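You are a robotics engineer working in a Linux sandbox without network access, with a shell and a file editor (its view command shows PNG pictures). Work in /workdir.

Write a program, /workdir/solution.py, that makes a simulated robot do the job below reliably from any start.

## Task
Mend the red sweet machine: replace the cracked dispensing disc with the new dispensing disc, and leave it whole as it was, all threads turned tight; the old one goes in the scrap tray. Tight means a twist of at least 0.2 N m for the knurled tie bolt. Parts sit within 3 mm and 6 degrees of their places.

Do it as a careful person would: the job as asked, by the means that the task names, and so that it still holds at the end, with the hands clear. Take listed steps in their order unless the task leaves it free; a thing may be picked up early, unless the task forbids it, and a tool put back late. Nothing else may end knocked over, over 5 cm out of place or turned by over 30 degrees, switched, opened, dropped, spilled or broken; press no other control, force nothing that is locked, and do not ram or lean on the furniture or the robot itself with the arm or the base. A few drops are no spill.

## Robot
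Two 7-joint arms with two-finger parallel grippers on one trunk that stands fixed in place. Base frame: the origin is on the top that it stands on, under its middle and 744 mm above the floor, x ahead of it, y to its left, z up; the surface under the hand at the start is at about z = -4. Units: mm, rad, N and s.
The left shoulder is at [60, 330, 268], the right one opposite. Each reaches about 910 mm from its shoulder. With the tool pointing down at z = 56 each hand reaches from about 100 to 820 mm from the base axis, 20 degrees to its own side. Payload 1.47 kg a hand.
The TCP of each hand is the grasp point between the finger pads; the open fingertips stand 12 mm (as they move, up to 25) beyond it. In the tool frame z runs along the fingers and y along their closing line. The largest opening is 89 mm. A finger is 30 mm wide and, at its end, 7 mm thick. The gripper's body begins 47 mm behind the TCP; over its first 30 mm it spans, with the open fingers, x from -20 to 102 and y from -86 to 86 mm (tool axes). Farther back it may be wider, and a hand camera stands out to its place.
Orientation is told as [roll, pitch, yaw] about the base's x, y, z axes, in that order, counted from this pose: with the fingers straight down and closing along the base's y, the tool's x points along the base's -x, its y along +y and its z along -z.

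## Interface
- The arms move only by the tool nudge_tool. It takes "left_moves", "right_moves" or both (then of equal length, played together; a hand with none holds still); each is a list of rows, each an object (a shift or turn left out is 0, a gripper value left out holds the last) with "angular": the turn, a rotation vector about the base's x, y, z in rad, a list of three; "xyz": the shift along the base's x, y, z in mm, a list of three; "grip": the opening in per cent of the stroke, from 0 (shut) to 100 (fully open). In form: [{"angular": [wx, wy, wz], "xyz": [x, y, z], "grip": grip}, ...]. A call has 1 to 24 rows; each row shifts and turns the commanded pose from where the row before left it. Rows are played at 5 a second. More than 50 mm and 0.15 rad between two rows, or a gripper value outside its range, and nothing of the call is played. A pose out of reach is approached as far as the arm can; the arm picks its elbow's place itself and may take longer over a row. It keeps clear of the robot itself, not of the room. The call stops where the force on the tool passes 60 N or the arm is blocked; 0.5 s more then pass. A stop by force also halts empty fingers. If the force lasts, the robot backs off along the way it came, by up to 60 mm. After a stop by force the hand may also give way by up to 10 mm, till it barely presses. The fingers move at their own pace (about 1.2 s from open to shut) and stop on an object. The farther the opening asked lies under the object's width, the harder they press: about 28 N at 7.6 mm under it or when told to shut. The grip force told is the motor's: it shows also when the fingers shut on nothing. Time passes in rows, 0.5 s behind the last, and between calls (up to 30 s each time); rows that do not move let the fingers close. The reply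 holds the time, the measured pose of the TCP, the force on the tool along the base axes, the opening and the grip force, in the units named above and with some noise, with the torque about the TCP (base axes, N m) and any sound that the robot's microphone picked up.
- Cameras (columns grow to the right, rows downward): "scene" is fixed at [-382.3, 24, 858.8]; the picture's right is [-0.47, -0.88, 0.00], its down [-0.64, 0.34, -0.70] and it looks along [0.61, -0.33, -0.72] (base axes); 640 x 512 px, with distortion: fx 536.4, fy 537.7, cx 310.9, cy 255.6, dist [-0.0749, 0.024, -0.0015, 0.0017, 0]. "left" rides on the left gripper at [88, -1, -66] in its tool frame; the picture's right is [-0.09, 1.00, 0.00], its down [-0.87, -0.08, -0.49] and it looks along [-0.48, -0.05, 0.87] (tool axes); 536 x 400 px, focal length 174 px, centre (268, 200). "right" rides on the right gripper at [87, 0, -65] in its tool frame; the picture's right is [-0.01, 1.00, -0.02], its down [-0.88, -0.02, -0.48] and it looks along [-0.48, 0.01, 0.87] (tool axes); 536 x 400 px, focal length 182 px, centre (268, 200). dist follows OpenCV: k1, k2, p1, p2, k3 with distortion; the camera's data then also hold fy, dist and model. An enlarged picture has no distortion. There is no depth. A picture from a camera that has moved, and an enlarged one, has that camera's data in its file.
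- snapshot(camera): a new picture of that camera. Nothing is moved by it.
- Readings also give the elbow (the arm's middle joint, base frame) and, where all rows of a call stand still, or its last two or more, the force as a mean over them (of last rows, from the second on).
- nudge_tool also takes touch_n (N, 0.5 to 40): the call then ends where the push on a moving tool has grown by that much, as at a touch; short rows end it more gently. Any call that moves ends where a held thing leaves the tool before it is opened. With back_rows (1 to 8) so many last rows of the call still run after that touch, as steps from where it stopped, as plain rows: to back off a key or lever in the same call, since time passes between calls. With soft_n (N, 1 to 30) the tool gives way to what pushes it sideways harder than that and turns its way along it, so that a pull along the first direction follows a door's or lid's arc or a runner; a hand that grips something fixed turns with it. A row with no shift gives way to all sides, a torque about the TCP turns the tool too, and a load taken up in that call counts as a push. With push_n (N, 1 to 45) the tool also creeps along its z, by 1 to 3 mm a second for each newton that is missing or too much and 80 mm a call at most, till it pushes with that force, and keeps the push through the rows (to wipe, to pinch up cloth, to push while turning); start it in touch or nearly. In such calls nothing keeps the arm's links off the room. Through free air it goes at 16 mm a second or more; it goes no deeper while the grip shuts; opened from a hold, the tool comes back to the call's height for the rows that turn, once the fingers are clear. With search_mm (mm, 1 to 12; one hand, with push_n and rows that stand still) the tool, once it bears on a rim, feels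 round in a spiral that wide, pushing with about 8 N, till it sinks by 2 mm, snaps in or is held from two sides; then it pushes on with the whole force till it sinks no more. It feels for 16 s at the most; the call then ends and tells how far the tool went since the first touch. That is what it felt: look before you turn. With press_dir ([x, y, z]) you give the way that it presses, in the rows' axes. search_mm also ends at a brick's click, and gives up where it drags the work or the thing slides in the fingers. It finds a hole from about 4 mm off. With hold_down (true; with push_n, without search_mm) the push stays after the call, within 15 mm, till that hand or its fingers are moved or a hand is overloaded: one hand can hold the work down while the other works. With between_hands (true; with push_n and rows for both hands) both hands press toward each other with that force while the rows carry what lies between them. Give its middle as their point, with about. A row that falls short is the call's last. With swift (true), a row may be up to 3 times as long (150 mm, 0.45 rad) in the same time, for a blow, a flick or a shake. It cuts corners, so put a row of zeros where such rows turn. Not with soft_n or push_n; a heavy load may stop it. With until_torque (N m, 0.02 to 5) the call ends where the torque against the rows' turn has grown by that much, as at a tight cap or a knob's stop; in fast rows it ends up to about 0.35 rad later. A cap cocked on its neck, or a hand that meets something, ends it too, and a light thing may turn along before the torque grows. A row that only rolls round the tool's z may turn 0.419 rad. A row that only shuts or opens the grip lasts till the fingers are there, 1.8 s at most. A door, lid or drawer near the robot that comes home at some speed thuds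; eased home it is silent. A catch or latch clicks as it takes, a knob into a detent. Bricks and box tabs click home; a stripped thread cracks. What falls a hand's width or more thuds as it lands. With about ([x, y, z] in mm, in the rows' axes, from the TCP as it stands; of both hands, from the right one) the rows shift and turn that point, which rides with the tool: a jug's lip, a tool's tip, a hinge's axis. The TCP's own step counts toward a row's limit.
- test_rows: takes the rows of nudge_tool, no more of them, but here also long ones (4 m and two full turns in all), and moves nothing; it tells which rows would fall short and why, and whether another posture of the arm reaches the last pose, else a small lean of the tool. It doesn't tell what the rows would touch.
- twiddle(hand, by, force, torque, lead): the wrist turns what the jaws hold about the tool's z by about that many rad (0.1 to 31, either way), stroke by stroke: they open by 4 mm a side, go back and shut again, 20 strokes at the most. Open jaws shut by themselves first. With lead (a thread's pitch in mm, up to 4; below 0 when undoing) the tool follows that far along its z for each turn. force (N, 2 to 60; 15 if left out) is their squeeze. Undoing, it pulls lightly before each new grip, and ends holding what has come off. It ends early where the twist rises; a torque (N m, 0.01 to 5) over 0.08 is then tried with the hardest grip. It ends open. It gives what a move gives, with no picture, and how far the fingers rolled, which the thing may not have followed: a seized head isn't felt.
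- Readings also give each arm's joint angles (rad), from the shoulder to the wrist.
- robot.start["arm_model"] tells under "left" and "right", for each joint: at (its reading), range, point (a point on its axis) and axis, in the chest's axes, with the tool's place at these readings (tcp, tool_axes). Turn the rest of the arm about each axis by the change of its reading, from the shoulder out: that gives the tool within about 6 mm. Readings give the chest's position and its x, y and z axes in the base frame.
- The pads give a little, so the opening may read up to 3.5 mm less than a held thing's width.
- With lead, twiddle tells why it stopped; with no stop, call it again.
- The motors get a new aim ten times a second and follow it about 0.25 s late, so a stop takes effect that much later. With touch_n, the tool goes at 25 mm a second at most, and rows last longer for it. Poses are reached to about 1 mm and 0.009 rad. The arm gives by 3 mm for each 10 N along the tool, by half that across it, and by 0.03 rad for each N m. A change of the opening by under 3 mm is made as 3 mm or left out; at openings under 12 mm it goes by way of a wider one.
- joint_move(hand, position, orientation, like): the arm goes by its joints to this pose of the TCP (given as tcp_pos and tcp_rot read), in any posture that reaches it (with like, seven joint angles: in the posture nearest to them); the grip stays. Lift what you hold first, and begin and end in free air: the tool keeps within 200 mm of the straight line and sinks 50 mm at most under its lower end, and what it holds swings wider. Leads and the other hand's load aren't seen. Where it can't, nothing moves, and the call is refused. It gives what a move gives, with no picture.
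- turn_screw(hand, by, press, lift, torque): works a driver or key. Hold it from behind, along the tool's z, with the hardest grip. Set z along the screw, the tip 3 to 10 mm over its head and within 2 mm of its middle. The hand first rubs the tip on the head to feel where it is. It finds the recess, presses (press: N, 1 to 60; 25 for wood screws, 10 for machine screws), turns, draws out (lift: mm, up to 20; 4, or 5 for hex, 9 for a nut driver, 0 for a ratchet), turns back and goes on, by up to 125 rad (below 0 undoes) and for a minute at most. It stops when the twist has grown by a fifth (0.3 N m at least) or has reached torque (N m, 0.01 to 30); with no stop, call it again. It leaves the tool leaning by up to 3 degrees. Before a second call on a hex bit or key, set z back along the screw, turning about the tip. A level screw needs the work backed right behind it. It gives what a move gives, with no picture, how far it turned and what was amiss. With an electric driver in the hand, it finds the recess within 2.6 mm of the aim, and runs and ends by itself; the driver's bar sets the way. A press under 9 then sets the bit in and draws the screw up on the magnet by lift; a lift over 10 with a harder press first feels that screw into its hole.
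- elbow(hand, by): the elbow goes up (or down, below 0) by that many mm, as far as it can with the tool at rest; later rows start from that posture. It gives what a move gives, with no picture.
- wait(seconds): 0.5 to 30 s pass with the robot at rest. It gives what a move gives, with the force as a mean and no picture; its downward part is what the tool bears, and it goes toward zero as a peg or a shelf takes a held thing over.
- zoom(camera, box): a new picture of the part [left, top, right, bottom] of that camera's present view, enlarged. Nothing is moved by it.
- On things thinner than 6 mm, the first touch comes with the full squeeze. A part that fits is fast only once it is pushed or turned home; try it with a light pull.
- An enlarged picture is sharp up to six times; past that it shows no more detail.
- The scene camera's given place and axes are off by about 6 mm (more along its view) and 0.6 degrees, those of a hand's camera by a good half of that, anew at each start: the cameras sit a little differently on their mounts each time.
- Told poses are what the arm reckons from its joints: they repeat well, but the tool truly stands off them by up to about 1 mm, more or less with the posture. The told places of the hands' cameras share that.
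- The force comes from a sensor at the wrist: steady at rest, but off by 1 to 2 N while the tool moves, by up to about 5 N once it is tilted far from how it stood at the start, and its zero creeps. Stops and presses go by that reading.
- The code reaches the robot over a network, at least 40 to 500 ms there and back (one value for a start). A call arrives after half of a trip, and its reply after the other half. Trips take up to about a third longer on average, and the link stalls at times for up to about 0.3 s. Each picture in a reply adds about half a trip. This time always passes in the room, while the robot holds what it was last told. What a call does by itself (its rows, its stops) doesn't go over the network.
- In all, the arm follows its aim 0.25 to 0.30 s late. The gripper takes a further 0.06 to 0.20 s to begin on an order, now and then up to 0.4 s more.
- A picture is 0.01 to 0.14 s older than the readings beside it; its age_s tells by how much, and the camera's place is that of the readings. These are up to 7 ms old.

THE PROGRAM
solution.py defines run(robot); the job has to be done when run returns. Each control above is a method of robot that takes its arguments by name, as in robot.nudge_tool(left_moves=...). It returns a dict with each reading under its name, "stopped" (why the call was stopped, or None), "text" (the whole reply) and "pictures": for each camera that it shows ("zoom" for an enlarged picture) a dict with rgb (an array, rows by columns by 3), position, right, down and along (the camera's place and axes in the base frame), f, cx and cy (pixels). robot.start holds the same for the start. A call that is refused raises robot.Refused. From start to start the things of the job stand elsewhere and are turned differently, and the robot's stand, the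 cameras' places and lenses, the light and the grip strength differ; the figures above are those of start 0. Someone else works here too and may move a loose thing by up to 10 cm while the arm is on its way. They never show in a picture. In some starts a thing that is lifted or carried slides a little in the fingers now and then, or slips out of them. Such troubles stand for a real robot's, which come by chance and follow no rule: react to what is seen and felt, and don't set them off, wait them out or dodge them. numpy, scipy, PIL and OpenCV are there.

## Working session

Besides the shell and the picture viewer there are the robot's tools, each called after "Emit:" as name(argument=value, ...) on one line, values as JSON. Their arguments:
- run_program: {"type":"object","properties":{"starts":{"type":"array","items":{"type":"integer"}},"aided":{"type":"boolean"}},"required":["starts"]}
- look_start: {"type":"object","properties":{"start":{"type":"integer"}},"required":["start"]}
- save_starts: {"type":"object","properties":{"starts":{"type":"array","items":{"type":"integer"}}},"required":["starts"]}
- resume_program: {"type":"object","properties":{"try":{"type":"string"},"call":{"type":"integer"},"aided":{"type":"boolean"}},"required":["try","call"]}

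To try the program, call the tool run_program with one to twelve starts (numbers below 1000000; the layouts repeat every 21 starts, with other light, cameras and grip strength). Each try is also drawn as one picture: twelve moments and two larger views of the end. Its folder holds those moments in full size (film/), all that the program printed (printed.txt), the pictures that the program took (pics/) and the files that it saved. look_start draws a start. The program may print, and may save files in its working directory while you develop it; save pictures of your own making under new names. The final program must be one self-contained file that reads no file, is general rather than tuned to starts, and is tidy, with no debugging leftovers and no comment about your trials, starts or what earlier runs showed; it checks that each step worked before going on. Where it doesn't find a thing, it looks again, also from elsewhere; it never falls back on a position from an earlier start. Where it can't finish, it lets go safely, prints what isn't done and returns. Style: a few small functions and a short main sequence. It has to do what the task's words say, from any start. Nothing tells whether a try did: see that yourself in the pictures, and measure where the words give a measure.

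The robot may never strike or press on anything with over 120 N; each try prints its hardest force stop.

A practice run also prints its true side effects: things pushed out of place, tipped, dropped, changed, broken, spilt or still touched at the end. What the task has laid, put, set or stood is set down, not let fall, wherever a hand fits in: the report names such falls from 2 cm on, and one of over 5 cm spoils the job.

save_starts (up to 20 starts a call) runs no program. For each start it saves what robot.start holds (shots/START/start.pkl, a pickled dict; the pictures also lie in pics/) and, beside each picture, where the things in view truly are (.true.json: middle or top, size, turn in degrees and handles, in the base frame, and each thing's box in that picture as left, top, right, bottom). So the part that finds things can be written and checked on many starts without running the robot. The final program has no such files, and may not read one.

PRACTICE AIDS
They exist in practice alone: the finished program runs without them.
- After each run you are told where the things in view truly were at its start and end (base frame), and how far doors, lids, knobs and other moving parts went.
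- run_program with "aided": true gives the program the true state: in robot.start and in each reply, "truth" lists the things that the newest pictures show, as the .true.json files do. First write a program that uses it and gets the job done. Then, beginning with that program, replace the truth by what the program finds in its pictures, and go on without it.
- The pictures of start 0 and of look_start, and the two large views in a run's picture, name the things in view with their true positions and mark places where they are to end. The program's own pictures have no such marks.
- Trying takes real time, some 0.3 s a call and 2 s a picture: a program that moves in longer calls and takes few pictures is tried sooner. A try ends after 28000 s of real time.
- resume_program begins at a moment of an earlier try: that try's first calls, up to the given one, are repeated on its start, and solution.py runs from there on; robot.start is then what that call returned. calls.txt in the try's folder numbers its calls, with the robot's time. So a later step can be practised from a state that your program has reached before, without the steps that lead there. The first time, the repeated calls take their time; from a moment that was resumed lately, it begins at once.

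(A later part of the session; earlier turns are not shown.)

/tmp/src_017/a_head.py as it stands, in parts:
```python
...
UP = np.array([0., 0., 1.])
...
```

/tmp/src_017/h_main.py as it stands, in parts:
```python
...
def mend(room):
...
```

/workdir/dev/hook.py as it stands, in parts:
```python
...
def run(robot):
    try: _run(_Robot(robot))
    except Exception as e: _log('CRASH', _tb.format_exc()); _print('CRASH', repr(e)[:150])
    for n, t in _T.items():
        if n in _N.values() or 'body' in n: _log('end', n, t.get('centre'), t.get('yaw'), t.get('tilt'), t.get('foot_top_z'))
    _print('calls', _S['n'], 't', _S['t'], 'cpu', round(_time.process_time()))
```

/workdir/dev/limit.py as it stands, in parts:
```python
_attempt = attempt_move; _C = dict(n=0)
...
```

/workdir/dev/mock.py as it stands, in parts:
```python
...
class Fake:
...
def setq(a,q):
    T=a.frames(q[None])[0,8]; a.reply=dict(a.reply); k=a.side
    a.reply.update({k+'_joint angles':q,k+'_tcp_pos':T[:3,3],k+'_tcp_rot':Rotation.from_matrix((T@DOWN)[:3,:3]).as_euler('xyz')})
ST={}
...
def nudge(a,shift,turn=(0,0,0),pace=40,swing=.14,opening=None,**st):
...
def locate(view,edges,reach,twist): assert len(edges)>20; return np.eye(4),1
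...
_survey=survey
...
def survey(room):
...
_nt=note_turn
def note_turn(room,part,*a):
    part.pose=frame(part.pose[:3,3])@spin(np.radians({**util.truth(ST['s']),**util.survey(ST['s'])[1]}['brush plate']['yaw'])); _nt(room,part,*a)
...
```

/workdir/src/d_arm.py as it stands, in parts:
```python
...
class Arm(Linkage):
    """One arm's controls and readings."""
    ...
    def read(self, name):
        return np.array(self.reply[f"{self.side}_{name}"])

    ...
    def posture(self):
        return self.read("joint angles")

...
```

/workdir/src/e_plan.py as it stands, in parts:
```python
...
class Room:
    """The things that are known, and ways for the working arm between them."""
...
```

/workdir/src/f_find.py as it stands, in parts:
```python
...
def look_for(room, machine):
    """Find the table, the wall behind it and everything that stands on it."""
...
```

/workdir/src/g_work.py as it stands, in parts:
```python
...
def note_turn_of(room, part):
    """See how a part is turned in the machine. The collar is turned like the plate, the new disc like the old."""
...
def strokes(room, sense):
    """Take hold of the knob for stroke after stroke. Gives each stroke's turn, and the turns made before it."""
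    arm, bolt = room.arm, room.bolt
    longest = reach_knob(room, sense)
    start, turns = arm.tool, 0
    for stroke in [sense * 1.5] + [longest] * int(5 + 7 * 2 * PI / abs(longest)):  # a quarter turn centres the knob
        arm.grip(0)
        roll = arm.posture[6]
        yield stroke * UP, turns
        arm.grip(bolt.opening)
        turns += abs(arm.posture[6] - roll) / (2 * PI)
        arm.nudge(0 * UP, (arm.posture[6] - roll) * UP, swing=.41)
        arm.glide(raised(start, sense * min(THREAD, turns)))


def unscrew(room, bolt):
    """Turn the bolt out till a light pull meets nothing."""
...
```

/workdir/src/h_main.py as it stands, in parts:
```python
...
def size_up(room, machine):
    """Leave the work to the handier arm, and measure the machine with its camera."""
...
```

```bash
cd /workdir; cat dev/mock.py; cat dev/hook.py; cat dev/limit.py; cat dev/build.sh dev/both.sh dev/sq.sh dev/ed.py
```

```text
"""kinematic dry run of the plan on the surveyed layouts"""
exec(open('/workdir/dev/lib.py').read())
import pickle,os,traceback
cv2.setNumThreads(1)
class Fake:
    class Refused(Exception): pass
    def __init__(s,start): s.start=start
def setq(a,q):
    T=a.frames(q[None])[0,8]; a.reply=dict(a.reply); k=a.side
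    a.reply.update({k+'_joint angles':q,k+'_tcp_pos':T[:3,3],k+'_tcp_rot':Rotation.from_matrix((T@DOWN)[:3,:3]).as_euler('xyz')})
ST={}
def jump(a,q): ST['jumps']+=1; ST['path']+=abs(q-a.posture).max(); setq(a,q); return True
def nudge(a,shift,turn=(0,0,0),pace=40,swing=.14,opening=None,**st):
    if opening: a.reply[a.side+'_grip_width']=opening
    hit=st.get('touch_n') and a.load is not None
    if hit and abs(shift[2]+26)<1e-6: shift=-14*UP
    T=a.tool; q=a.posture[None]
    for k in np.linspace(0,1,3+int(norm(turn)*4)):
        P=frame(turn=np.multiply(turn,k))@T; P[:3,3]=T[:3,3]+np.multiply(shift,k); q,ok=a.steer(q,P,4)
    if not ok[0] or (q<a.low).any() or (q>a.high).any(): ST['log']+=' !LIMIT'
    setq(a,q[0]); return bool(hit or 'until_torque' in st)
def grip(a,w):
    a.load=None; a.reply[a.side+'_grip_width']=w or ST['part'].width*ST['part'].size
Arm.jump,Arm.nudge,Arm.grip=jump,nudge,grip
Arm.look=lambda *a:ST['V'][0]
def locate(view,edges,reach,twist): assert len(edges)>20; return np.eye(4),1
def refine(model,spread,slacks,shown=None): model(spread*0); ST['log']+=' cal'*bool(shown); return spread*0
_pick=pick
def pick(room,part,grasp,*a):
    ST['part']=part; ST['log']+=' %s:%s%d'%(room.arm.side[0].upper(),part.name.split()[0][:3],round(np.degrees(np.arcsin(grasp[2,0])))); _pick(room,part,grasp,*a)
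_rk=reach_knob
def reach_knob(*a):
    ST['part']=a[0].bolt; r=_rk(*a); ST['log']+=' knob%.1f'%r; return r
_survey=survey
def look_around(room):
    for c in util.survey(ST['s'])[0]:
        if c['cam']=='scene': continue
        v=View(c); l=c['read']; k=c['cam']; T=frame(l[k+'_tcp_pos'],Rotation.from_euler('xyz',l[k+'_tcp_rot']).as_rotvec())@DOWN
        f=hand_balls(89)[:IN_SIGHT]; v.hide(moved(f[:,:3],T),f[:,3]); room.views.append(v)
    ST['V']=room.views
def survey(room):
    f=f"/tmp/W{ST['s']}.pkl"
    if os.path.exists(f):
        look_around(room)
        for t in room.things: t.pose,t.size=pickle.load(open(f,'rb'))[t.name]
    else:
        v=Room.visit; Room.visit=lambda *a,**k:None
        try: _survey(room)
        finally: Room.visit=v
        pickle.dump({t.name:(t.pose,t.size) for t in room.things},open(f,'wb'))
    T={**util.truth(ST['s']),**util.survey(ST['s'])[1]}
    for t,n in((room.machine,'sweet machine lid'),(room.new,'new dispensing disc'),(room.tray,'gum scrap'),(room.leaflet,'leaflet'),(room.stand,'bolt stand')):
        if t.pose is None: ST['log']+=' NO-'+t.name
        elif n in T and norm(t.pose[:2,3]-(T[n].get('centre') or T[n]['top'])[:2])>14: ST['log']+=' BAD-'+t.name
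_nt=note_turn
def note_turn(room,part,*a):
    part.pose=frame(part.pose[:3,3])@spin(np.radians({**util.truth(ST['s']),**util.survey(ST['s'])[1]}['brush plate']['yaw'])); _nt(room,part,*a)
_route=Room.route
def route(self,goal,*a):
    try: return _route(self,goal,*a)
    except Trouble:
        ends=np.array([self.arm.posture,goal]); P=np.linspace(*ends,15); ST['log']+=' NOROUTE'
        print(ST['s'],ST['log'],'ends',ends,self.clearance(P,self.arm.hand),self.arm.frames(P)[:,8,:3,3].T,self.idle.tool[:3,3],sep='\n',file=open('/tmp/noroute.txt','a'))
        raise
Room.route=route
if __name__=='__main__':
  for s in map(int,sys.argv[1:]):
    ST.update(s=s,jumps=0,path=0,log=''); t=time.time(); room=Room(Fake(util.survey(s)[2][0]))
    try: mend(room)
    except Trouble as e: ST['log']+=' FAIL '+str(e)
    print(s,ST['log'],'| jumps',ST['jumps'],'rad',round(ST['path']),'cpu',round(time.time()-t),flush=True)


# ==== development logging
import time as _time, pickle as _pickle, traceback as _tb
np.set_printoptions(suppress=True, precision=2, linewidth=220)
_L = open("log.txt", "w"); _T = {}; _S = dict(n=0, t=0, pic=0); _STATES = {}; _HELD = {}
_N = {"tie bolt": "knurled tie bolt", "lid": "sweet machine lid", "globe": "sweet machine globe", "collar": "globe collar", "brush plate": "brush plate",
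      "cracked disc": "cracked dispensing disc", "new disc": "new dispensing disc", "machine": "sweet machine lid", "scrap tray": "scrap tray"}
def _log(*a): print(f"{_S['n']:3d} {_S['t']:6.1f}", *a, file=_L, flush=True)
class _Robot:
    def __init__(s, r): s.r = r; s.start = r.start; s.Refused = r.Refused
    def __getattr__(s, name):
        def f(**k):
            try: r = getattr(s.r, name)(**k)
            except s.Refused as e:
                _log("  REFUSED", name, np.array(k.get("like", 0)), np.array(k.get("position", 0)), str(e)[:300]); raise
            _S['n'] += 1; _S['t'] = r.get('t', _S['t'])
            for t in r.get('truth', []): _T[t['name']] = t
            if name not in ('zoom', 'snapshot'):
                side = k.get('hand') or ('left' if 'left_moves' in k else 'right' if 'right_moves' in k or 'room' not in _S else _S['room'].arm.side); rows = k.get(side + '_moves', [])
                g = lambda x: np.array(r[side + '_' + x])
                what = f"{len(rows)}r {sum(np.array(x.get('xyz', [0, 0, 0.])) for x in rows).round(1)} {sum(x.get('angular', [0, 0, 0.])[2] for x in rows):.2f}" if rows else g('joint angles')
                _log("   .", name[:5], side[0], what, {a: b for a, b in k.items() if a.endswith(('_n', 'torque', '_mm'))} or '', '>', g('tcp_pos'), 'F', g('force'), 'T', g('wrist_torque'), 'w', g('grip_width'), r['stopped'] or '', r.get('heard') or '')
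                if 'like' in k and abs(g('joint angles') - k['like']).max() > .1: _log('   . dev', round(abs(g('joint angles') - k['like']).max(), 2), g('joint angles') - k['like'], g('tcp_pos') - k['position'])
                if 'search_mm' in k or name == 'twiddle': _log('   . TEXT', [l for l in r['text'].split('\n') if not l.startswith(('left_', 'right_', 'chest', 't:'))])
            return r
        return f
def _err(thing):
    t = _T.get(_N.get(thing.name))
    if not t or thing.pose is None: return ''
    if thing.name == 'machine': return f"err {thing.pose[:3, 3] - [*t['centre'][:2], _T.get('sweet machine body', t)['foot_top_z'][0]]} size {_T.get('knurled tie bolt', t)['size'][2] / 139.2:.3f}"
    z = [b[0][2, 3] + s * b[1][2] for b in thing.blocks for s in (-1, 1)]
    c = moved(np.array([0, 0, (min(z) + max(z)) / 2 * thing.size]), thing.pose)
    return f"err {c - np.array(t.get('centre') or t['top'])} true yaw {t.get('yaw')} tilt {t.get('tilt')} z {t.get('foot_top_z')}"
def _wrap(name):
    g = globals()[name]
    def f(room, *a, **k):
        th = a[0] if a and isinstance(a[0], Thing) else None
        if name in ('take_off', 'fit', 'scrap', 'unscrew', 'tighten', 'note_turn'):
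            _log('=====', name, th.name if th else '')
            _STATES[_S['n']] = dict(side=room.arm.side, fix={x.side: x.camera_fix for x in (room.arm, room.idle)}, things={t.name: {q: getattr(t, q, None) for q in ('pose', 'size', 'yaw')} for t in room.things})
            _STATES[_S['n']] = _pickle.loads(_pickle.dumps(_STATES[_S['n']])); _pickle.dump(_STATES, open('states.pkl', 'wb'))
        before = None if th is None or th.pose is None else th.pose.copy(); held = room.load.held.copy() if name == 'measure_held' else None
        c = _time.process_time(); r = g(room, *a, **k); c = _time.process_time() - c
        if name in ('measure', 'calibrate', 'find_on_table', 'find_again') and th.pose is not None:
            _log(name, th.name, r, f"score {_S.get('score', 0):.2f}", th.pose[:3, 3], f"yaw {np.degrees(yaw_of(th.pose)):.1f} size {th.size:.3f}", '' if before is None else f"moved {th.pose[:3, 3] - before[:3, 3]}", _err(th), f"cpu {c:.1f}")
        elif name == 'find_on_table': _log(name, th.name, 'NONE', _S.get('score'))
        if name == 'calibrate': _log('camera', room.arm.camera_fix[:3, 3], np.degrees(Rotation.from_matrix(room.arm.camera_fix[:3, :3]).as_rotvec()))
        if name == 'measure_held':
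            d = inv(held) @ r @ held; p = room.load; keep = p.pose; p.pose = room.tool @ p.held; R = p.pose[:3, :3]
            _log('held', p.name, None, R @ d[:3, 3], np.degrees(Rotation.from_matrix(r[:3, :3]).as_rotvec())[1:2], _err(p)); p.pose = keep
            _HELD[_S['n']] = dict(name=p.name, tool=room.tool, held=held, size=p.size, w=float(room.read('grip_width')), truth=_T.get(_N[p.name]), fix=room.camera_fix); _pickle.dump(_HELD, open('held.pkl', 'wb'))
        return r
    globals()[name] = f
_nudge = Arm.nudge
def _nudged(a, shift, turn=(0, 0, 0), **k):
    q, T = a.posture[None], a.tool; r = _nudge(a, shift, turn, **k); room = _S.get('room')
    if norm(turn) < 1:
        for f in np.linspace(0, 1, 5)[1:]:
            P = a.tool; P[:3, 3] = T[:3, 3] * (1 - f) + f * P[:3, 3]; q = a.steer(q, P, 3)[0]
    d = np.ptp(a.balls(np.array([q[0], a.posture]), a.hand)[0][:, :25], axis=0).max()
    g = room.clearance(a.posture[None], hand_balls(30), [t for t in room.things if t.name != 'robot'])[0] if room and room.arm is a and room.wall.pose is not None else 99
    if d > 25 or g < 0: _log(f'DRIFT {d:.0f} gap {g:.0f}', q[0], a.posture)
    return r
Arm.nudge = _nudged
_init = Room.__init__
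def _inited(s, r): _init(s, r); _S['room'] = s
Room.__init__ = _inited
_search = search
def search(*a, **k):
    r = _search(*a, **k); _S['score'] = r[1]; return r
for _n in ('take_off', 'fit', 'scrap', 'unscrew', 'tighten', 'note_turn', 'measure', 'calibrate', 'find_on_table', 'find_again', 'measure_held'): _wrap(_n)
_print = print
def print(*a, **k):
    _print(*a, **k)
    if 'file' not in k: _log('PRINT', *a)
_run = run
def run(robot):
    try: _run(_Robot(robot))
    except Exception as e: _log('CRASH', _tb.format_exc()); _print('CRASH', repr(e)[:150])
    for n, t in _T.items():
        if n in _N.values() or 'body' in n: _log('end', n, t.get('centre'), t.get('yaw'), t.get('tilt'), t.get('foot_top_z'))
    _print('calls', _S['n'], 't', _S['t'], 'cpu', round(_time.process_time()))
_attempt = attempt_move; _C = dict(n=0)
def attempt_move(*a):
    _C['n'] += 1
    if _S['n'] > 520 or _C['n'] > 19: raise RuntimeError('budget')
    return _attempt(*a)
cd /workdir; cat src/*.py > solution.py; [ "$1" = clean ] || cat dev/hook.py "$@" >> solution.py; python3 -m py_compile solution.py && wc -l solution.py
export OMP_NUM_THREADS=1 OPENBLAS_NUM_THREADS=1
f=$1; shift; printf '%s\n' "$@" | xargs -P2 -n1 python3 $f 2>&1 | sort -n -s -k1,1 | cut -c1-330
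sq () 
{ 
    sed "s/size [0-9.]*//; s/cpu.*//; s/stopped in row/ST/; s/(.*hand): the force on the tool changed by as much.*//; s/  */ /g; s/{'touch_n'/{t/"
}
import glob
def sub(a,b,n=1):
    hits=[f for f in sorted(glob.glob('/workdir/src/*.py')) if a in open(f).read()]
    c=sum(open(f).read().count(a) for f in hits); assert c==n or (n==0 and c),(c,a)
    for f in hits: s=open(f).read(); open(f,'w').write(s.replace(a,b))
def func(name,new):
    import re
    for f in sorted(glob.glob('/workdir/src/*.py')):
        s=open(f).read(); m=re.search(r'^( *)def '+name+r'\(.*?\n(?=\n+(?:\1)?[^ \n]|\n*\Z)',s,re.S|re.M)
        if m: open(f,'w').write(s[:m.start()]+(new.strip('\n')+'\n'+s[m.end():] if new else s[m.end():].lstrip('\n'))); return
    raise KeyError(name)
```

```bash
cd /workdir; cat dev/lib.py dev/util.py dev/tight.py dev/mkresume.py; ls runs shots
```

```text
import sys,glob,time; sys.path.insert(0,'/workdir/dev')
import util
from PIL import Image
for f in sorted(glob.glob('/workdir/src/*.py')): exec(compile(open(f).read(),f,'exec'))
np.set_printoptions(suppress=True,precision=2,linewidth=220)
def sviews(s):
    V,T,L=util.survey(s); T={**util.truth(s),**T}
    return [View(c) for c in V if c['cam']!='scene'],T,L
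def gpose(g): return frame(g[:3],g[3]*UP)@np.diag([g[4]]*3+[1])
def overlay(v,Es,k=1):
    im=cv2.resize((255*(v.rgb/255.)**.75).astype(np.uint8),None,fx=k,fy=k,interpolation=cv2.INTER_CUBIC)
    for E,col in zip(Es,[(0,255,0),(0,255,255),(255,0,255),(255,255,0),(0,0,255),(255,255,255)]*3):
        p,_,s=v.trace(E)
        for u,w in p[s]: cv2.circle(im,(int((u+.5)*k),int((w+.5)*k)),1,col,-1)
    return im
def sheet(ims,cols,out='/tmp/m.png',scale=1):
    h=max(i.shape[0] for i in ims); w=max(i.shape[1] for i in ims)
    ims=[np.pad(i,((0,h-i.shape[0]),(0,w-i.shape[1]),(0,0))) for i in ims]
    ims=ims+[ims[0]*0]*(-len(ims)%cols)
    m=np.vstack([np.hstack(ims[i:i+cols]) for i in range(0,len(ims),cols)])
    Image.fromarray(cv2.resize(m,None,fx=scale,fy=scale,interpolation=cv2.INTER_AREA)).save(out)
import fit0
def zv(n):
    r,k=n.split('/'); return View(fit0.corr(util.load(f'/workdir/runs/{r}_start10/pics/{k}_zoom.png'),np.load('/workdir/dev/cal10.npy')))
import json,os,pickle
def rpics(run,kind='zoom'):
    d=glob.glob(f'/workdir/runs/{run}')[0]; return sorted(glob.glob(f'{d}/pics/*_{kind}.png'),key=lambda p:int(os.path.basename(p).split('_')[0]))
def rv(p): return View(util.load(p))
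def bycall(run):
    """call number -> picture path"""
    d=glob.glob(f'/workdir/runs/{run}')[0]; L=[l.split() for l in open(d+'/calls.txt')]
    return dict(zip([int(l[0]) for l in L if l[3]=='zoom'],rpics(run)))
import re
def events(run):
    """measure/held events of a logged run: dicts with call, name, view (calibrated), true centre, yaw"""
    d=glob.glob(f'/workdir/runs/{run}')[0]; P=bycall(run); S=pickle.load(open(d+'/states.pkl','rb')); out=[]; side=None
    last=S[max(S)]; st=util.load(d+'/pics/000_left.png')
    for l in open(d+'/log.txt'):
        w=l.split()
        if len(w)>4 and w[2]=='.' and w[3] not in('dev','TEXT'): side={'l':'left','r':'right'}[w[4]]; width=float(re.search(r' w (\S+)',l).group(1))
        m=re.match(r' *(\d+) +\S+ (measure|held) (.*?) (True|False|None|[\d.]+) ',l)
        if not m or int(m.group(1)) not in P: continue
        A=[np.array(a.replace(',',' ').split(),float) for a in re.findall(r'\[([^\]]*)\]',l)]
        v=rv(P[int(m.group(1))]); v.raw=v.pose.copy(); fx=last['fix'][side]
        if fx is not None: v.pose=v.pose@fx
        e=dict(call=int(m.group(1)),kind=m.group(2),name=m.group(3),view=v,A=A,line=l,size=last['things']['machine']['size'],side=side,width=width,run=run)
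        t=re.search(r'true yaw (\S+) tilt (\S+)',l)
        if t: e['tyaw']=np.radians(float(t.group(1))); e['tilt']=float(t.group(2))
        if e['kind']=='measure':
            e['pos']=A[0]; e['yaw']=np.radians(float(re.search(r' yaw (\S+)',l).group(1)))
            if t: e['true']=A[0]-A[2]
        out.append(e)
    return out
PARTS={p.name:p for p in machine_parts()}
class FakeR:
    class Refused(Exception): pass
    def __init__(s,start): s.start=start
def putq(a,q,w=None):
    T=a.frames(np.array(q)[None])[0,8]; a.reply=dict(a.reply); k=a.side
    a.reply.update({k+'_joint angles':np.array(q),k+'_tcp_pos':T[:3,3],k+'_tcp_rot':Rotation.from_matrix((T@DOWN)[:3,:3]).as_euler('xyz')})
    if w is not None: a.reply[k+'_grip_width']=w
def room_at(run,call):
    d=glob.glob(f'/workdir/runs/{run}')[0]; S=pickle.load(open(d+'/states.pkl','rb')); st=S[max([k for k in S if k<=call] or [min(S)])]
    room=Room(FakeR(util.start(int(d.split('start')[-1])%21)))
    if room.arm.side!=st['side']: room.arm,room.idle=room.idle,room.arm
    for t in room.things:
        for k,v in st['things'][t.name].items(): setattr(t,k,v)
    for a in room.arm,room.idle: a.camera_fix=st['fix'][a.side]
    for l in open(d+'/log.txt'):
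        w=l.split()
        if len(w)>4 and w[3]=='joint' and int(w[0])<=call: putq(room.arm if w[4]==room.arm.side[0] else room.idle,np.array(re.search(r'\[([^\]]*)\]',l).group(1).split(),float),float(re.search(r' w (\S+)',l).group(1)))
    return room
def why(room,q,hand=None,touched=(),n=3):
    hand=room.arm.hand if hand is None else hand; c,r=room.arm.balls(np.array(q)[None],hand); out=[]; N=len(ARM_BALLS)
    links=np.r_[room.arm.links,np.full(len(hand),8)]; tips=(links==8)&~np.isin(np.arange(len(links))-N,range(FINGERS,HAND))
    for t in room.things:
        if t.pose is None or t is room.arm.load: continue
        g=t.distance(c[0])-r; g[links<=1]=999
        if t in touched: g[tips]=999
        out.append((round(float(g.min())),t.name,int(g.argmin())))
    o,ro=room.idle.balls(room.idle.posture[None],room.idle.hand); g=separations(c,r,o,ro)[0].min(1)-20; out.append((round(float(g.min())),'idle',int(g.argmin())))
    g=separations(c,r,c[:,:N],r[:N])[0]; g[~(links[:,None]-room.arm.links>2)]=999; out.append((round(float(g.min())),'own',tuple(map(int,np.unravel_index(g.argmin(),g.shape)))))
    g=(np.minimum(q-room.arm.low,room.arm.high-q)-.12)*200; out.append((round(g.min()),'limit',int(g.argmin())+1))
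    return sorted(out,key=lambda x:x[0])[:n]
import numpy as np, json, pickle, cv2
from PIL import Image
def load(path):
    c=json.load(open(path.replace('.png','.json')))
    c={k:(np.array(v,float) if isinstance(v,list) else v) for k,v in c.items()}
    c['rgb']=np.array(Image.open(path).convert('RGB')); return c
def proj(c,P):
    v=np.asarray(P,float)-c['position']; z=v@c['along']; z=np.where(z>1,z,np.nan)
    x=v@c['right']/z; y=v@c['down']/z
    if 'dist' in c:
        k1,k2,p1,p2,k3=c['dist']; r=x*x+y*y; g=1+k1*r+k2*r*r+k3*r**3
        x,y=x*g+2*p1*x*y+p2*(r+2*x*x), y*g+p1*(r+2*y*y)+2*p2*x*y
        x=np.where(r<1.5,x,np.nan)
    return np.stack([c['cx']+c['f']*x,c['cy']+c.get('fy',c['f'])*y],-1)
def ray(c,u,v):
    return c['along']+(u-c['cx'])/c['f']*c['right']+(v-c['cy'])/c.get('fy',c['f'])*c['down']
def onplane(c,u,v,z):
    d=ray(c,u,v); return c['position']+d*(z-c['position'][2])/d[2]
def ortho(c,ctr,half,z,res):
    g=np.arange(-half,half,res)
    X,Y=np.meshgrid(ctr[0]+g,ctr[1]-g)
    uv=np.nan_to_num(proj(c,np.stack([X,Y,np.full_like(X,z)],-1)),nan=-99).astype(np.float32)
    return cv2.remap(c['rgb'],uv[...,0],uv[...,1],cv2.INTER_LINEAR)
def truth(s):
    T={}
    import glob
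    for d in glob.glob('/workdir/shots/*'):
        if int(d.split('/')[-1])%21==s%21:
            for c in ['scene','left','right']:
                for t in json.load(open(f'{d}/pics/000_{c}.true.json'))['things']: T.setdefault(t['name'],t)
    return T
def start(s): return pickle.load(open(f'/workdir/shots/{s}/start.pkl','rb'))
import glob
def survey(s):
    L=pickle.load(open(glob.glob(f'/workdir/runs/01[34]_start{s}/survey.pkl')[0],'rb'))
    V=[];T={}
    for l in L:
        for k,c in l['pictures'].items():
            c={a:(np.array(v,float) if isinstance(v,list) else v) for a,v in c.items()}; c['cam']=k; c['read']=l; V.append(c)
        for t in l.get('truth',[]): T.setdefault(t['name'],t)
    return V,T,L
import sys; sys.argv=sys.argv[:1]+sys.argv[1:]
__name__='x'; exec(open('/workdir/dev/mock.py').read())
def setup(s,side):
    ST.update(s=s,jumps=0,path=0,log=''); room=Room(Fake(util.survey(s)[2][0])); survey(room)
    if room.arm.side==side: room.arm,room.idle=room.idle,room.arm
    room.change_arms(); return room
def bestgap(room,path,hand,touched,n=60):
    a=room.arm; q=rng.normal((0,0,0,2,0,1.3,0),(1.5,.7,1,.4,1,.7,1.5),(n,7)); q,ok=a.steer(q,path[0],25); q=(q[ok]+PI)%(2*PI)-PI
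    if not len(q): return -999,None,None
    G=[];Q=[]
    for p in path: q,ok=a.steer(q,p,4); G.append(np.where(ok,room.clearance(q,hand,touched),-999)); Q.append(q)
    G=np.array(G); i=G.min(0).argmax(); k=G[:,i].argmin(); return round(G[k,i]),int(k),Q[k][i]
"""mkresume.py run call > file: code that rebuilds the room for a resumed run"""
import sys,glob,pickle,base64
d=glob.glob(f'/workdir/runs/{sys.argv[1]}')[0]; S=pickle.load(open(d+'/states.pkl','rb')); st=S[max(k for k in S if k<=int(sys.argv[2]))]
print(f'''
def _room(robot):
    import base64
    st = _pickle.loads(base64.b64decode({base64.b64encode(pickle.dumps(st))!r}))
    start = dict(robot.start); start.update(robot.r.wait(seconds=.5)); start["pictures"] = {{s: robot.snapshot(camera=s)["pictures"][s] for s in SIDES}}
    start.setdefault("arm_model", {pickle.load(open('/workdir/shots/0/start.pkl','rb'))['arm_model']!r}); robot.start = start
    room = Room(robot)
    if room.arm.side != st['side']: room.arm, room.idle = room.idle, room.arm
    for t in room.things:
        for k, v in st['things'][t.name].items(): setattr(t, k, v)
    for a in room.arm, room.idle: a.camera_fix = st['fix'][a.side]
    return room
''')
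runs:
003_start10
004_start10
005_start10
006_start10
007_start10
008_start10
009_start10
010_start10
011_start10
012_start10
013_start42
013_start43
013_start44
013_start45
013_start46
013_start47
013_start48
013_start49
013_start50
013_start51
013_start52
013_start53
014_start54
014_start55
014_start56
014_start57
014_start58
014_start59
014_start60
014_start61
014_start62
015_start0
015_start1
015_start10
015_start2
015_start3
015_start5
016_start0
016_start1
016_start10
016_start2
016_start3
016_start5
016_start6
016_start9
017_start0
017_start1
017_start10
017_start2
017_start3
017_start5
017_start6
017_start9
018_start0
019_start0
019_start1
019_start2
019_start9
020_start19
021_start0
021_start1
021_start12
021_start3
022_start0
022_start1
022_start3

shots:
0
1
10
11
12
13
14
15
16
17
18
19
2
20
21
22
23
24
25
26
27
28
29
3
30
31
32
33
34
35
36
37
38
39
4
5
6
7
8
9
```

```bash
cd /workdir; rm -f /tmp/W53.pkl; python3 - <<'E'
s=open('dev/mock.py').read()
s=s.replace("if hit and abs(shift[2]+26)<1e-6: shift=-14*UP","if hit and abs(shift[2]+60)<1e-6: shift=-45*UP")
s=s.replace("    setq(a,q[0]); return bool(hit or 'until_torque' in st)","""    setq(a,q[0])
    if 'until_torque' in st: ST['wound']=ST.get('wound',0)+abs(turn[2]); return ST['wound']>33
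    return bool(hit)""")
s=s.replace("def locate(view,edges,reach,twist):","def locate(view,edges,reach,twist,fine=.8):")
s=s.replace("_survey=survey","_survey=look_for").replace("def survey(room):","def look_for(room,m=None):").replace("try: _survey(room)","try: _survey(room,room.machine)")
s=s.replace("ST['log']+=' BAD-'+t.name\n","ST['log']+=' BAD-'+t.name\n    return True\nsurvey=look_for\n")
s=s.replace("_nt=note_turn\ndef note_turn(room,part,*a):","_nt=note_turn_of\ndef note_turn_of(room,part,*a):").replace("; _nt(room,part,*a)","; return _nt(room,part,*a)")
s=s.replace("""t=time.time(); room=Room(Fake(util.survey(s)[2][0]))
    try: mend(room)
    except Trouble as e: ST['log']+=' FAIL '+str(e)
""","""t=time.time()
    def print(*a,**k):
        if k: __builtins__.print(*a,**k)
        else: ST['log']+=' <'+' '.join(a)+'>'
    run(Fake(util.survey(s)[2][0]))
""")
open('dev/mock.py','w').write(s)
s=open('dev/hook.py').read()
s=s.replace("'note_turn'","'note_turn_of'")
open('dev/hook.py','w').write(s)
open('dev/limit.py','w').write('''_attempt = move; _C = dict(n=0)
def move(*a):
    _C['n'] += 1
    if _S['n'] > 620 or _C['n'] > 21: raise RuntimeError('budget')
    return _attempt(*a)
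''')
E
sed -i 's/    globals()\[name\] = f/    f.__name__ = name; globals()[name] = f/' dev/hook.py
time bash dev/both.sh dev/mock.py $(seq 42 62)
```

```text
42  cal knob5.6 R:tie-50 R:lid0 R:glo0 R:col0 R:bru17 R:cra-17 R:new32 R:bru17 R:col0 R:glo0 R:lid0 R:tie-50 knob-5.6 | jumps 49 rad 66 cpu 24
43  cal knob5.6 R:tie-50 R:lid0 R:glo0 R:col0 R:bru0 R:cra0 R:new0 R:bru0 R:col0 R:glo0 R:lid0 R:tie-50 knob-5.6 | jumps 57 rad 62 cpu 28
44  cal knob5.6 R:tie-50 R:lid0 R:glo0 R:col0 R:bru0 R:cra-17 R:new0 R:bru0 R:col0 R:glo0 R:lid0 R:tie-50 knob-5.6 | jumps 46 rad 66 cpu 24
45  cal knob5.6 !LIMIT !LIMIT !LIMIT !LIMIT !LIMIT !LIMIT !LIMIT !LIMIT !LIMIT !LIMIT !LIMIT !LIMIT !LIMIT !LIMIT !LIMIT !LIMIT !LIMIT NOROUTE <Trying again: no clear way was found for the arm.> NOROUTE <Trying again: no clear way was found for the arm.> NOROUTE <Trying again: no clear way was found for the arm.> NOROUTE <Trying
46  cal knob1.5 R:tie-50 R:lid0 R:glo0 R:col0 R:bru-17 R:cra-17 R:new-17 R:bru-17 R:col0 R:glo0 R:lid0 R:tie-50 knob-1.5 | jumps 49 rad 58 cpu 23
47  <Trying again: the new disc was not found.> <Trying again: the new disc was not found.> <Trying again: the new disc was not found.> <Trying again: the new disc was not found.> <Trying again: the new disc was not found.> <Trying again: the new disc was not found.> <Trying again: the new disc was not found.> <Trying again: the
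48  cal knob5.6 !LIMIT !LIMIT !LIMIT !LIMIT !LIMIT !LIMIT !LIMIT !LIMIT !LIMIT !LIMIT !LIMIT !LIMIT !LIMIT !LIMIT !LIMIT !LIMIT !LIMIT NOROUTE <Trying again: no clear way was found for the arm.> NOROUTE <Trying again: no clear way was found for the arm.> NOROUTE <Trying again: no clear way was found for the arm.> NOROUTE <Trying
49  cal knob5.6 !LIMIT !LIMIT !LIMIT !LIMIT !LIMIT !LIMIT !LIMIT !LIMIT !LIMIT !LIMIT !LIMIT !LIMIT !LIMIT !LIMIT !LIMIT !LIMIT !LIMIT NOROUTE <Trying again: no clear way was found for the arm.> NOROUTE <Trying again: no clear way was found for the arm.> NOROUTE <Trying again: no clear way was found for the arm.> NOROUTE <Trying
50  cal knob5.6 R:tie-50 R:lid0 R:glo0 R:col0 R:bru17 R:cra-17 R:new17 R:bru-17 R:col0 R:glo0 R:lid0 R:tie-50 knob-5.6 | jumps 68 rad 92 cpu 61
51  cal knob5.6 !LIMIT !LIMIT !LIMIT !LIMIT !LIMIT !LIMIT !LIMIT !LIMIT !LIMIT !LIMIT !LIMIT !LIMIT !LIMIT !LIMIT !LIMIT !LIMIT !LIMIT NOROUTE <Trying again: no clear way was found for the arm.> NOROUTE <Trying again: no clear way was found for the arm.> NOROUTE <Trying again: no clear way was found for the arm.> NOROUTE <Trying
52  cal knob5.6 R:tie-50 R:lid0 R:glo0 R:col0 R:bru0 R:cra0 R:new0 R:bru0 R:col0 R:glo0 R:lid0 R:tie-50 knob-5.6 | jumps 48 rad 62 cpu 36
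53  cal knob5.6 !LIMIT !LIMIT !LIMIT !LIMIT !LIMIT !LIMIT !LIMIT !LIMIT !LIMIT !LIMIT !LIMIT !LIMIT !LIMIT !LIMIT !LIMIT !LIMIT !LIMIT NOROUTE <Trying again: no clear way was found for the arm.> NOROUTE <Trying again: no clear way was found for the arm.> NOROUTE <Trying again: no clear way was found for the arm.> NOROUTE <Trying
54  cal knob5.6 R:tie-50 R:lid0 R:glo0 R:col0 R:bru0 R:cra32 R:new0 R:bru0 R:col0 R:glo0 R:lid0 R:tie-50 knob-5.6 | jumps 45 rad 49 cpu 25
55  cal knob5.6 R:tie-50 R:lid0 R:glo0 R:col0 R:bru0 R:cra17 R:new-32 R:bru17 R:col0 R:glo0 R:lid0 R:tie-50 knob-5.6 | jumps 48 rad 55 cpu 24
56  cal knob5.6 R:tie-50 R:lid0 R:glo0 R:col0 R:bru-17 R:cra32 R:new0 R:bru-17 R:col0 R:glo0 R:lid0 R:tie-50 knob-5.6 | jumps 46 rad 57 cpu 23
57  cal knob5.6 R:tie-50 R:lid0 R:glo0 R:col0 R:bru0 R:cra0 R:new0 R:bru0 R:col0 R:glo0 R:lid0 R:tie-50 knob-5.6 | jumps 46 rad 54 cpu 28
58  cal knob5.6 R:tie-50 R:lid0 R:glo0 R:col0 R:bru0 R:cra17 R:new32 R:bru0 R:col0 R:glo0 R:lid0 R:tie-50 knob-5.6 | jumps 53 rad 58 cpu 25
59  NO-leaflet cal knob5.6 R:tie-50 R:lid0 R:glo0 R:col0 R:bru17 R:cra-17 R:new-17 R:bru-17 R:col0 R:glo0 R:lid0 R:tie-50 knob-5.6 | jumps 57 rad 70 cpu 32
60  cal knob5.6 R:tie-50 R:lid0 R:glo0 R:col0 R:bru0 R:cra0 R:new0 R:bru0 R:col0 R:glo0 R:lid0 R:tie-50 knob-5.6 | jumps 46 rad 49 cpu 29
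61  cal knob4.5 R:tie-50 R:lid0 R:glo0 R:col17 R:bru-17 R:cra-32 R:new-32 R:bru-17 R:col17 R:glo0 R:lid-17 R:tie-50 knob-5.6 | jumps 65 rad 82 cpu 42
62  cal knob5.6 R:tie-50 R:lid0 R:glo0 R:col0 R:bru0 R:cra0 R:new0 R:bru0 R:col0 R:glo0 R:lid0 R:tie-50 knob-5.6 | jumps 45 rad 53 cpu 29
real	7m5.069s
user	13m15.043s
sys	0m10.633s
```

```bash
cd /workdir; cat > /tmp/d.py <<'E'
__name__='x'; exec(open('/workdir/dev/mock.py').read())
s=45; ST.update(s=s,jumps=0,path=0,log='')
room=Room(Fake(util.survey(s)[2][0])); look_for(room); size_up(room,room.machine)
_n=Arm.nudge
def n(a,shift,turn=(0,0,0),**k):
    r=_n(a,shift,turn,**k); print(np.array(shift),np.array(turn),a.posture,ST['log'][-8:]); return r
Arm.nudge=n
unscrew(room,room.bolt)
print(room.arm.low,room.arm.high)
E
python3 /tmp/d.py | head -40
```

```text
[ -0.   0. -78.] [0. 0. 0.] [ 0.86 -0.99  0.05  2.66  0.04  1.47 -2.78]  cal
[ -0.   0. -22.] [ 0.  0. -0.] [ 0.86 -1.    0.05  2.73  0.05  1.41 -2.78]  cal
[0. 0. 0.] [0.  0.  1.5] [ 0.83 -1.    0.08  2.73  0.07  1.41 -1.3 ]  knob5.6
[0. 0. 0.] [0.   0.   1.48] [ 0.79 -1.    0.1   2.73  0.09  1.41  0.15]  knob5.6
[-0.   -0.    0.23] [-0.    0.   -2.98] [ 0.86 -1.    0.05  2.73  0.05  1.41 -2.78]  knob5.6
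[0.   0.   0.89] [0.  0.  5.6] [ 0.73 -1.01  0.14  2.72  0.12  1.42  2.73]  knob5.6
[0. 0. 0.] [0.   0.   5.51] [ 0.6  -1.03  0.23  2.72  0.2   1.44  8.14] 6 !LIMIT
[-0.    0.   -0.01] [-0.    0.    1.46] [ 0.57 -1.04  0.26  2.72  0.22  1.45  9.58] T !LIMIT
[0.   0.   0.89] [0.  0.  5.6] [ 0.44 -1.07  0.34  2.71  0.3   1.48 15.08] T !LIMIT
[0. 0. 0.] [0.  0.  5.5] [ 0.31 -1.11  0.42  2.7   0.38  1.52 20.49] T !LIMIT
[-0.    0.   -0.02] [ 0.   -0.    1.46] [ 0.27 -1.13  0.44  2.7   0.4   1.53 21.92] T !LIMIT
[0.   0.   0.89] [0.  0.  5.6] [ 0.14 -1.18  0.51  2.69  0.47  1.59 27.42] T !LIMIT
[0. 0. 0.] [0.  0.  5.5] [ 0.01 -1.25  0.57  2.68  0.54  1.65 32.82] T !LIMIT
[ 0.    0.   -0.02] [ 0.   -0.    1.47] [-0.02 -1.27  0.58  2.67  0.56  1.67 34.27] T !LIMIT
[0.   0.   0.89] [0.  0.  5.6] [-0.15 -1.35  0.62  2.66  0.62  1.75 39.76] T !LIMIT
[0. 0. 0.] [0.  0.  5.5] [-0.27 -1.43  0.65  2.64  0.67  1.83 45.17] T !LIMIT
[ 0.   -0.   -0.02] [-0.   -0.    1.47] [-0.3  -1.46  0.66  2.64  0.68  1.85 46.61] T !LIMIT
[0.   0.   0.89] [0.  0.  5.6] [-0.42 -1.54  0.67  2.62  0.73  1.95 52.11] T !LIMIT
[0. 0. 0.] [0.  0.  5.5] [-0.54 -1.63  0.66  2.61  0.76  2.04 57.52] T !LIMIT
[ 0.   -0.   -0.02] [-0.   -0.    1.46] [-0.57 -1.65  0.66  2.6   0.77  2.07 58.96] T !LIMIT
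[0.  0.  2.5] [0 0 0] [-0.58 -1.65  0.66  2.59  0.76  2.07 58.96] T !LIMIT
[-0.  -0.  -2.5] [0 0 0] [-0.57 -1.65  0.66  2.6   0.77  2.07 58.96] T !LIMIT
[  0.   0. 110.] [0 0 0] [-0.66 -1.39  0.5   2.27  0.6   2.15 58.96] T !LIMIT
[-3.05 -2.02 -2.    0.45 -3.05 -1.   -3.05] [3.05 2.06 2.   3.16 3.05 3.11 3.05]
```

```bash
cd /workdir; python3 - <<'E'
import sys; sys.path.insert(0,'dev'); from ed import *
sub("arm.nudge(0 * UP, (arm.posture[6] - roll) * UP, swing=.41)","arm.nudge(0 * UP, (roll - arm.posture[6]) * UP, swing=.41)")
E
time bash dev/both.sh dev/mock.py 45 48 49 51 53 46; bash dev/build.sh dev/limit.py
```

```text
45  cal knob5.6 L:tie-50 L:lid0 L:glo0 L:col0 L:bru-32 L:cra-17 L:new17 L:bru-17 L:col0 L:glo0 L:lid0 L:tie-50 knob-5.6 | jumps 51 rad 62 cpu 24
46  cal knob1.5 R:tie-50 R:lid0 R:glo0 R:col0 R:bru-17 R:cra-17 R:new-17 R:bru-17 R:col0 R:glo0 R:lid0 R:tie-50 knob-1.5 !LIMIT !LIMIT !LIMIT !LIMIT !LIMIT !LIMIT !LIMIT !LIMIT !LIMIT !LIMIT !LIMIT !LIMIT !LIMIT !LIMIT !LIMIT !LIMIT !LIMIT !LIMIT !LIMIT !LIMIT !LIMIT !LIMIT !LIMIT | jumps 49 rad 58 cpu 25
48  cal knob5.6 L:tie-50 L:lid0 L:glo0 L:col0 L:bru0 L:cra0 L:new0 L:bru0 L:col0 L:glo0 L:lid0 L:tie-50 knob-5.6 | jumps 46 rad 54 cpu 24
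49  cal knob5.6 L:tie-50 L:lid0 L:glo0 L:col0 L:bru-17 L:cra-17 L:new-17 L:bru-17 L:col0 L:glo0 L:lid0 L:tie-50 knob-5.6 | jumps 46 rad 57 cpu 32
51  cal knob5.6 L:tie-50 L:lid0 L:glo0 L:col0 L:bru0 L:cra0 L:new0 L:bru0 L:col0 L:glo0 L:lid0 L:tie-50 knob-5.6 | jumps 45 rad 54 cpu 26
53  cal knob5.6 L:tie-50 L:lid0 L:glo0 L:col0 L:bru0 L:cra0 L:new-32 L:bru0 L:col0 L:glo0 L:lid0 L:tie-50 knob-5.6 | jumps 53 rad 68 cpu 37
1258 solution.py
real	1m28.975s
user	2m45.542s
sys	0m0.548s
```

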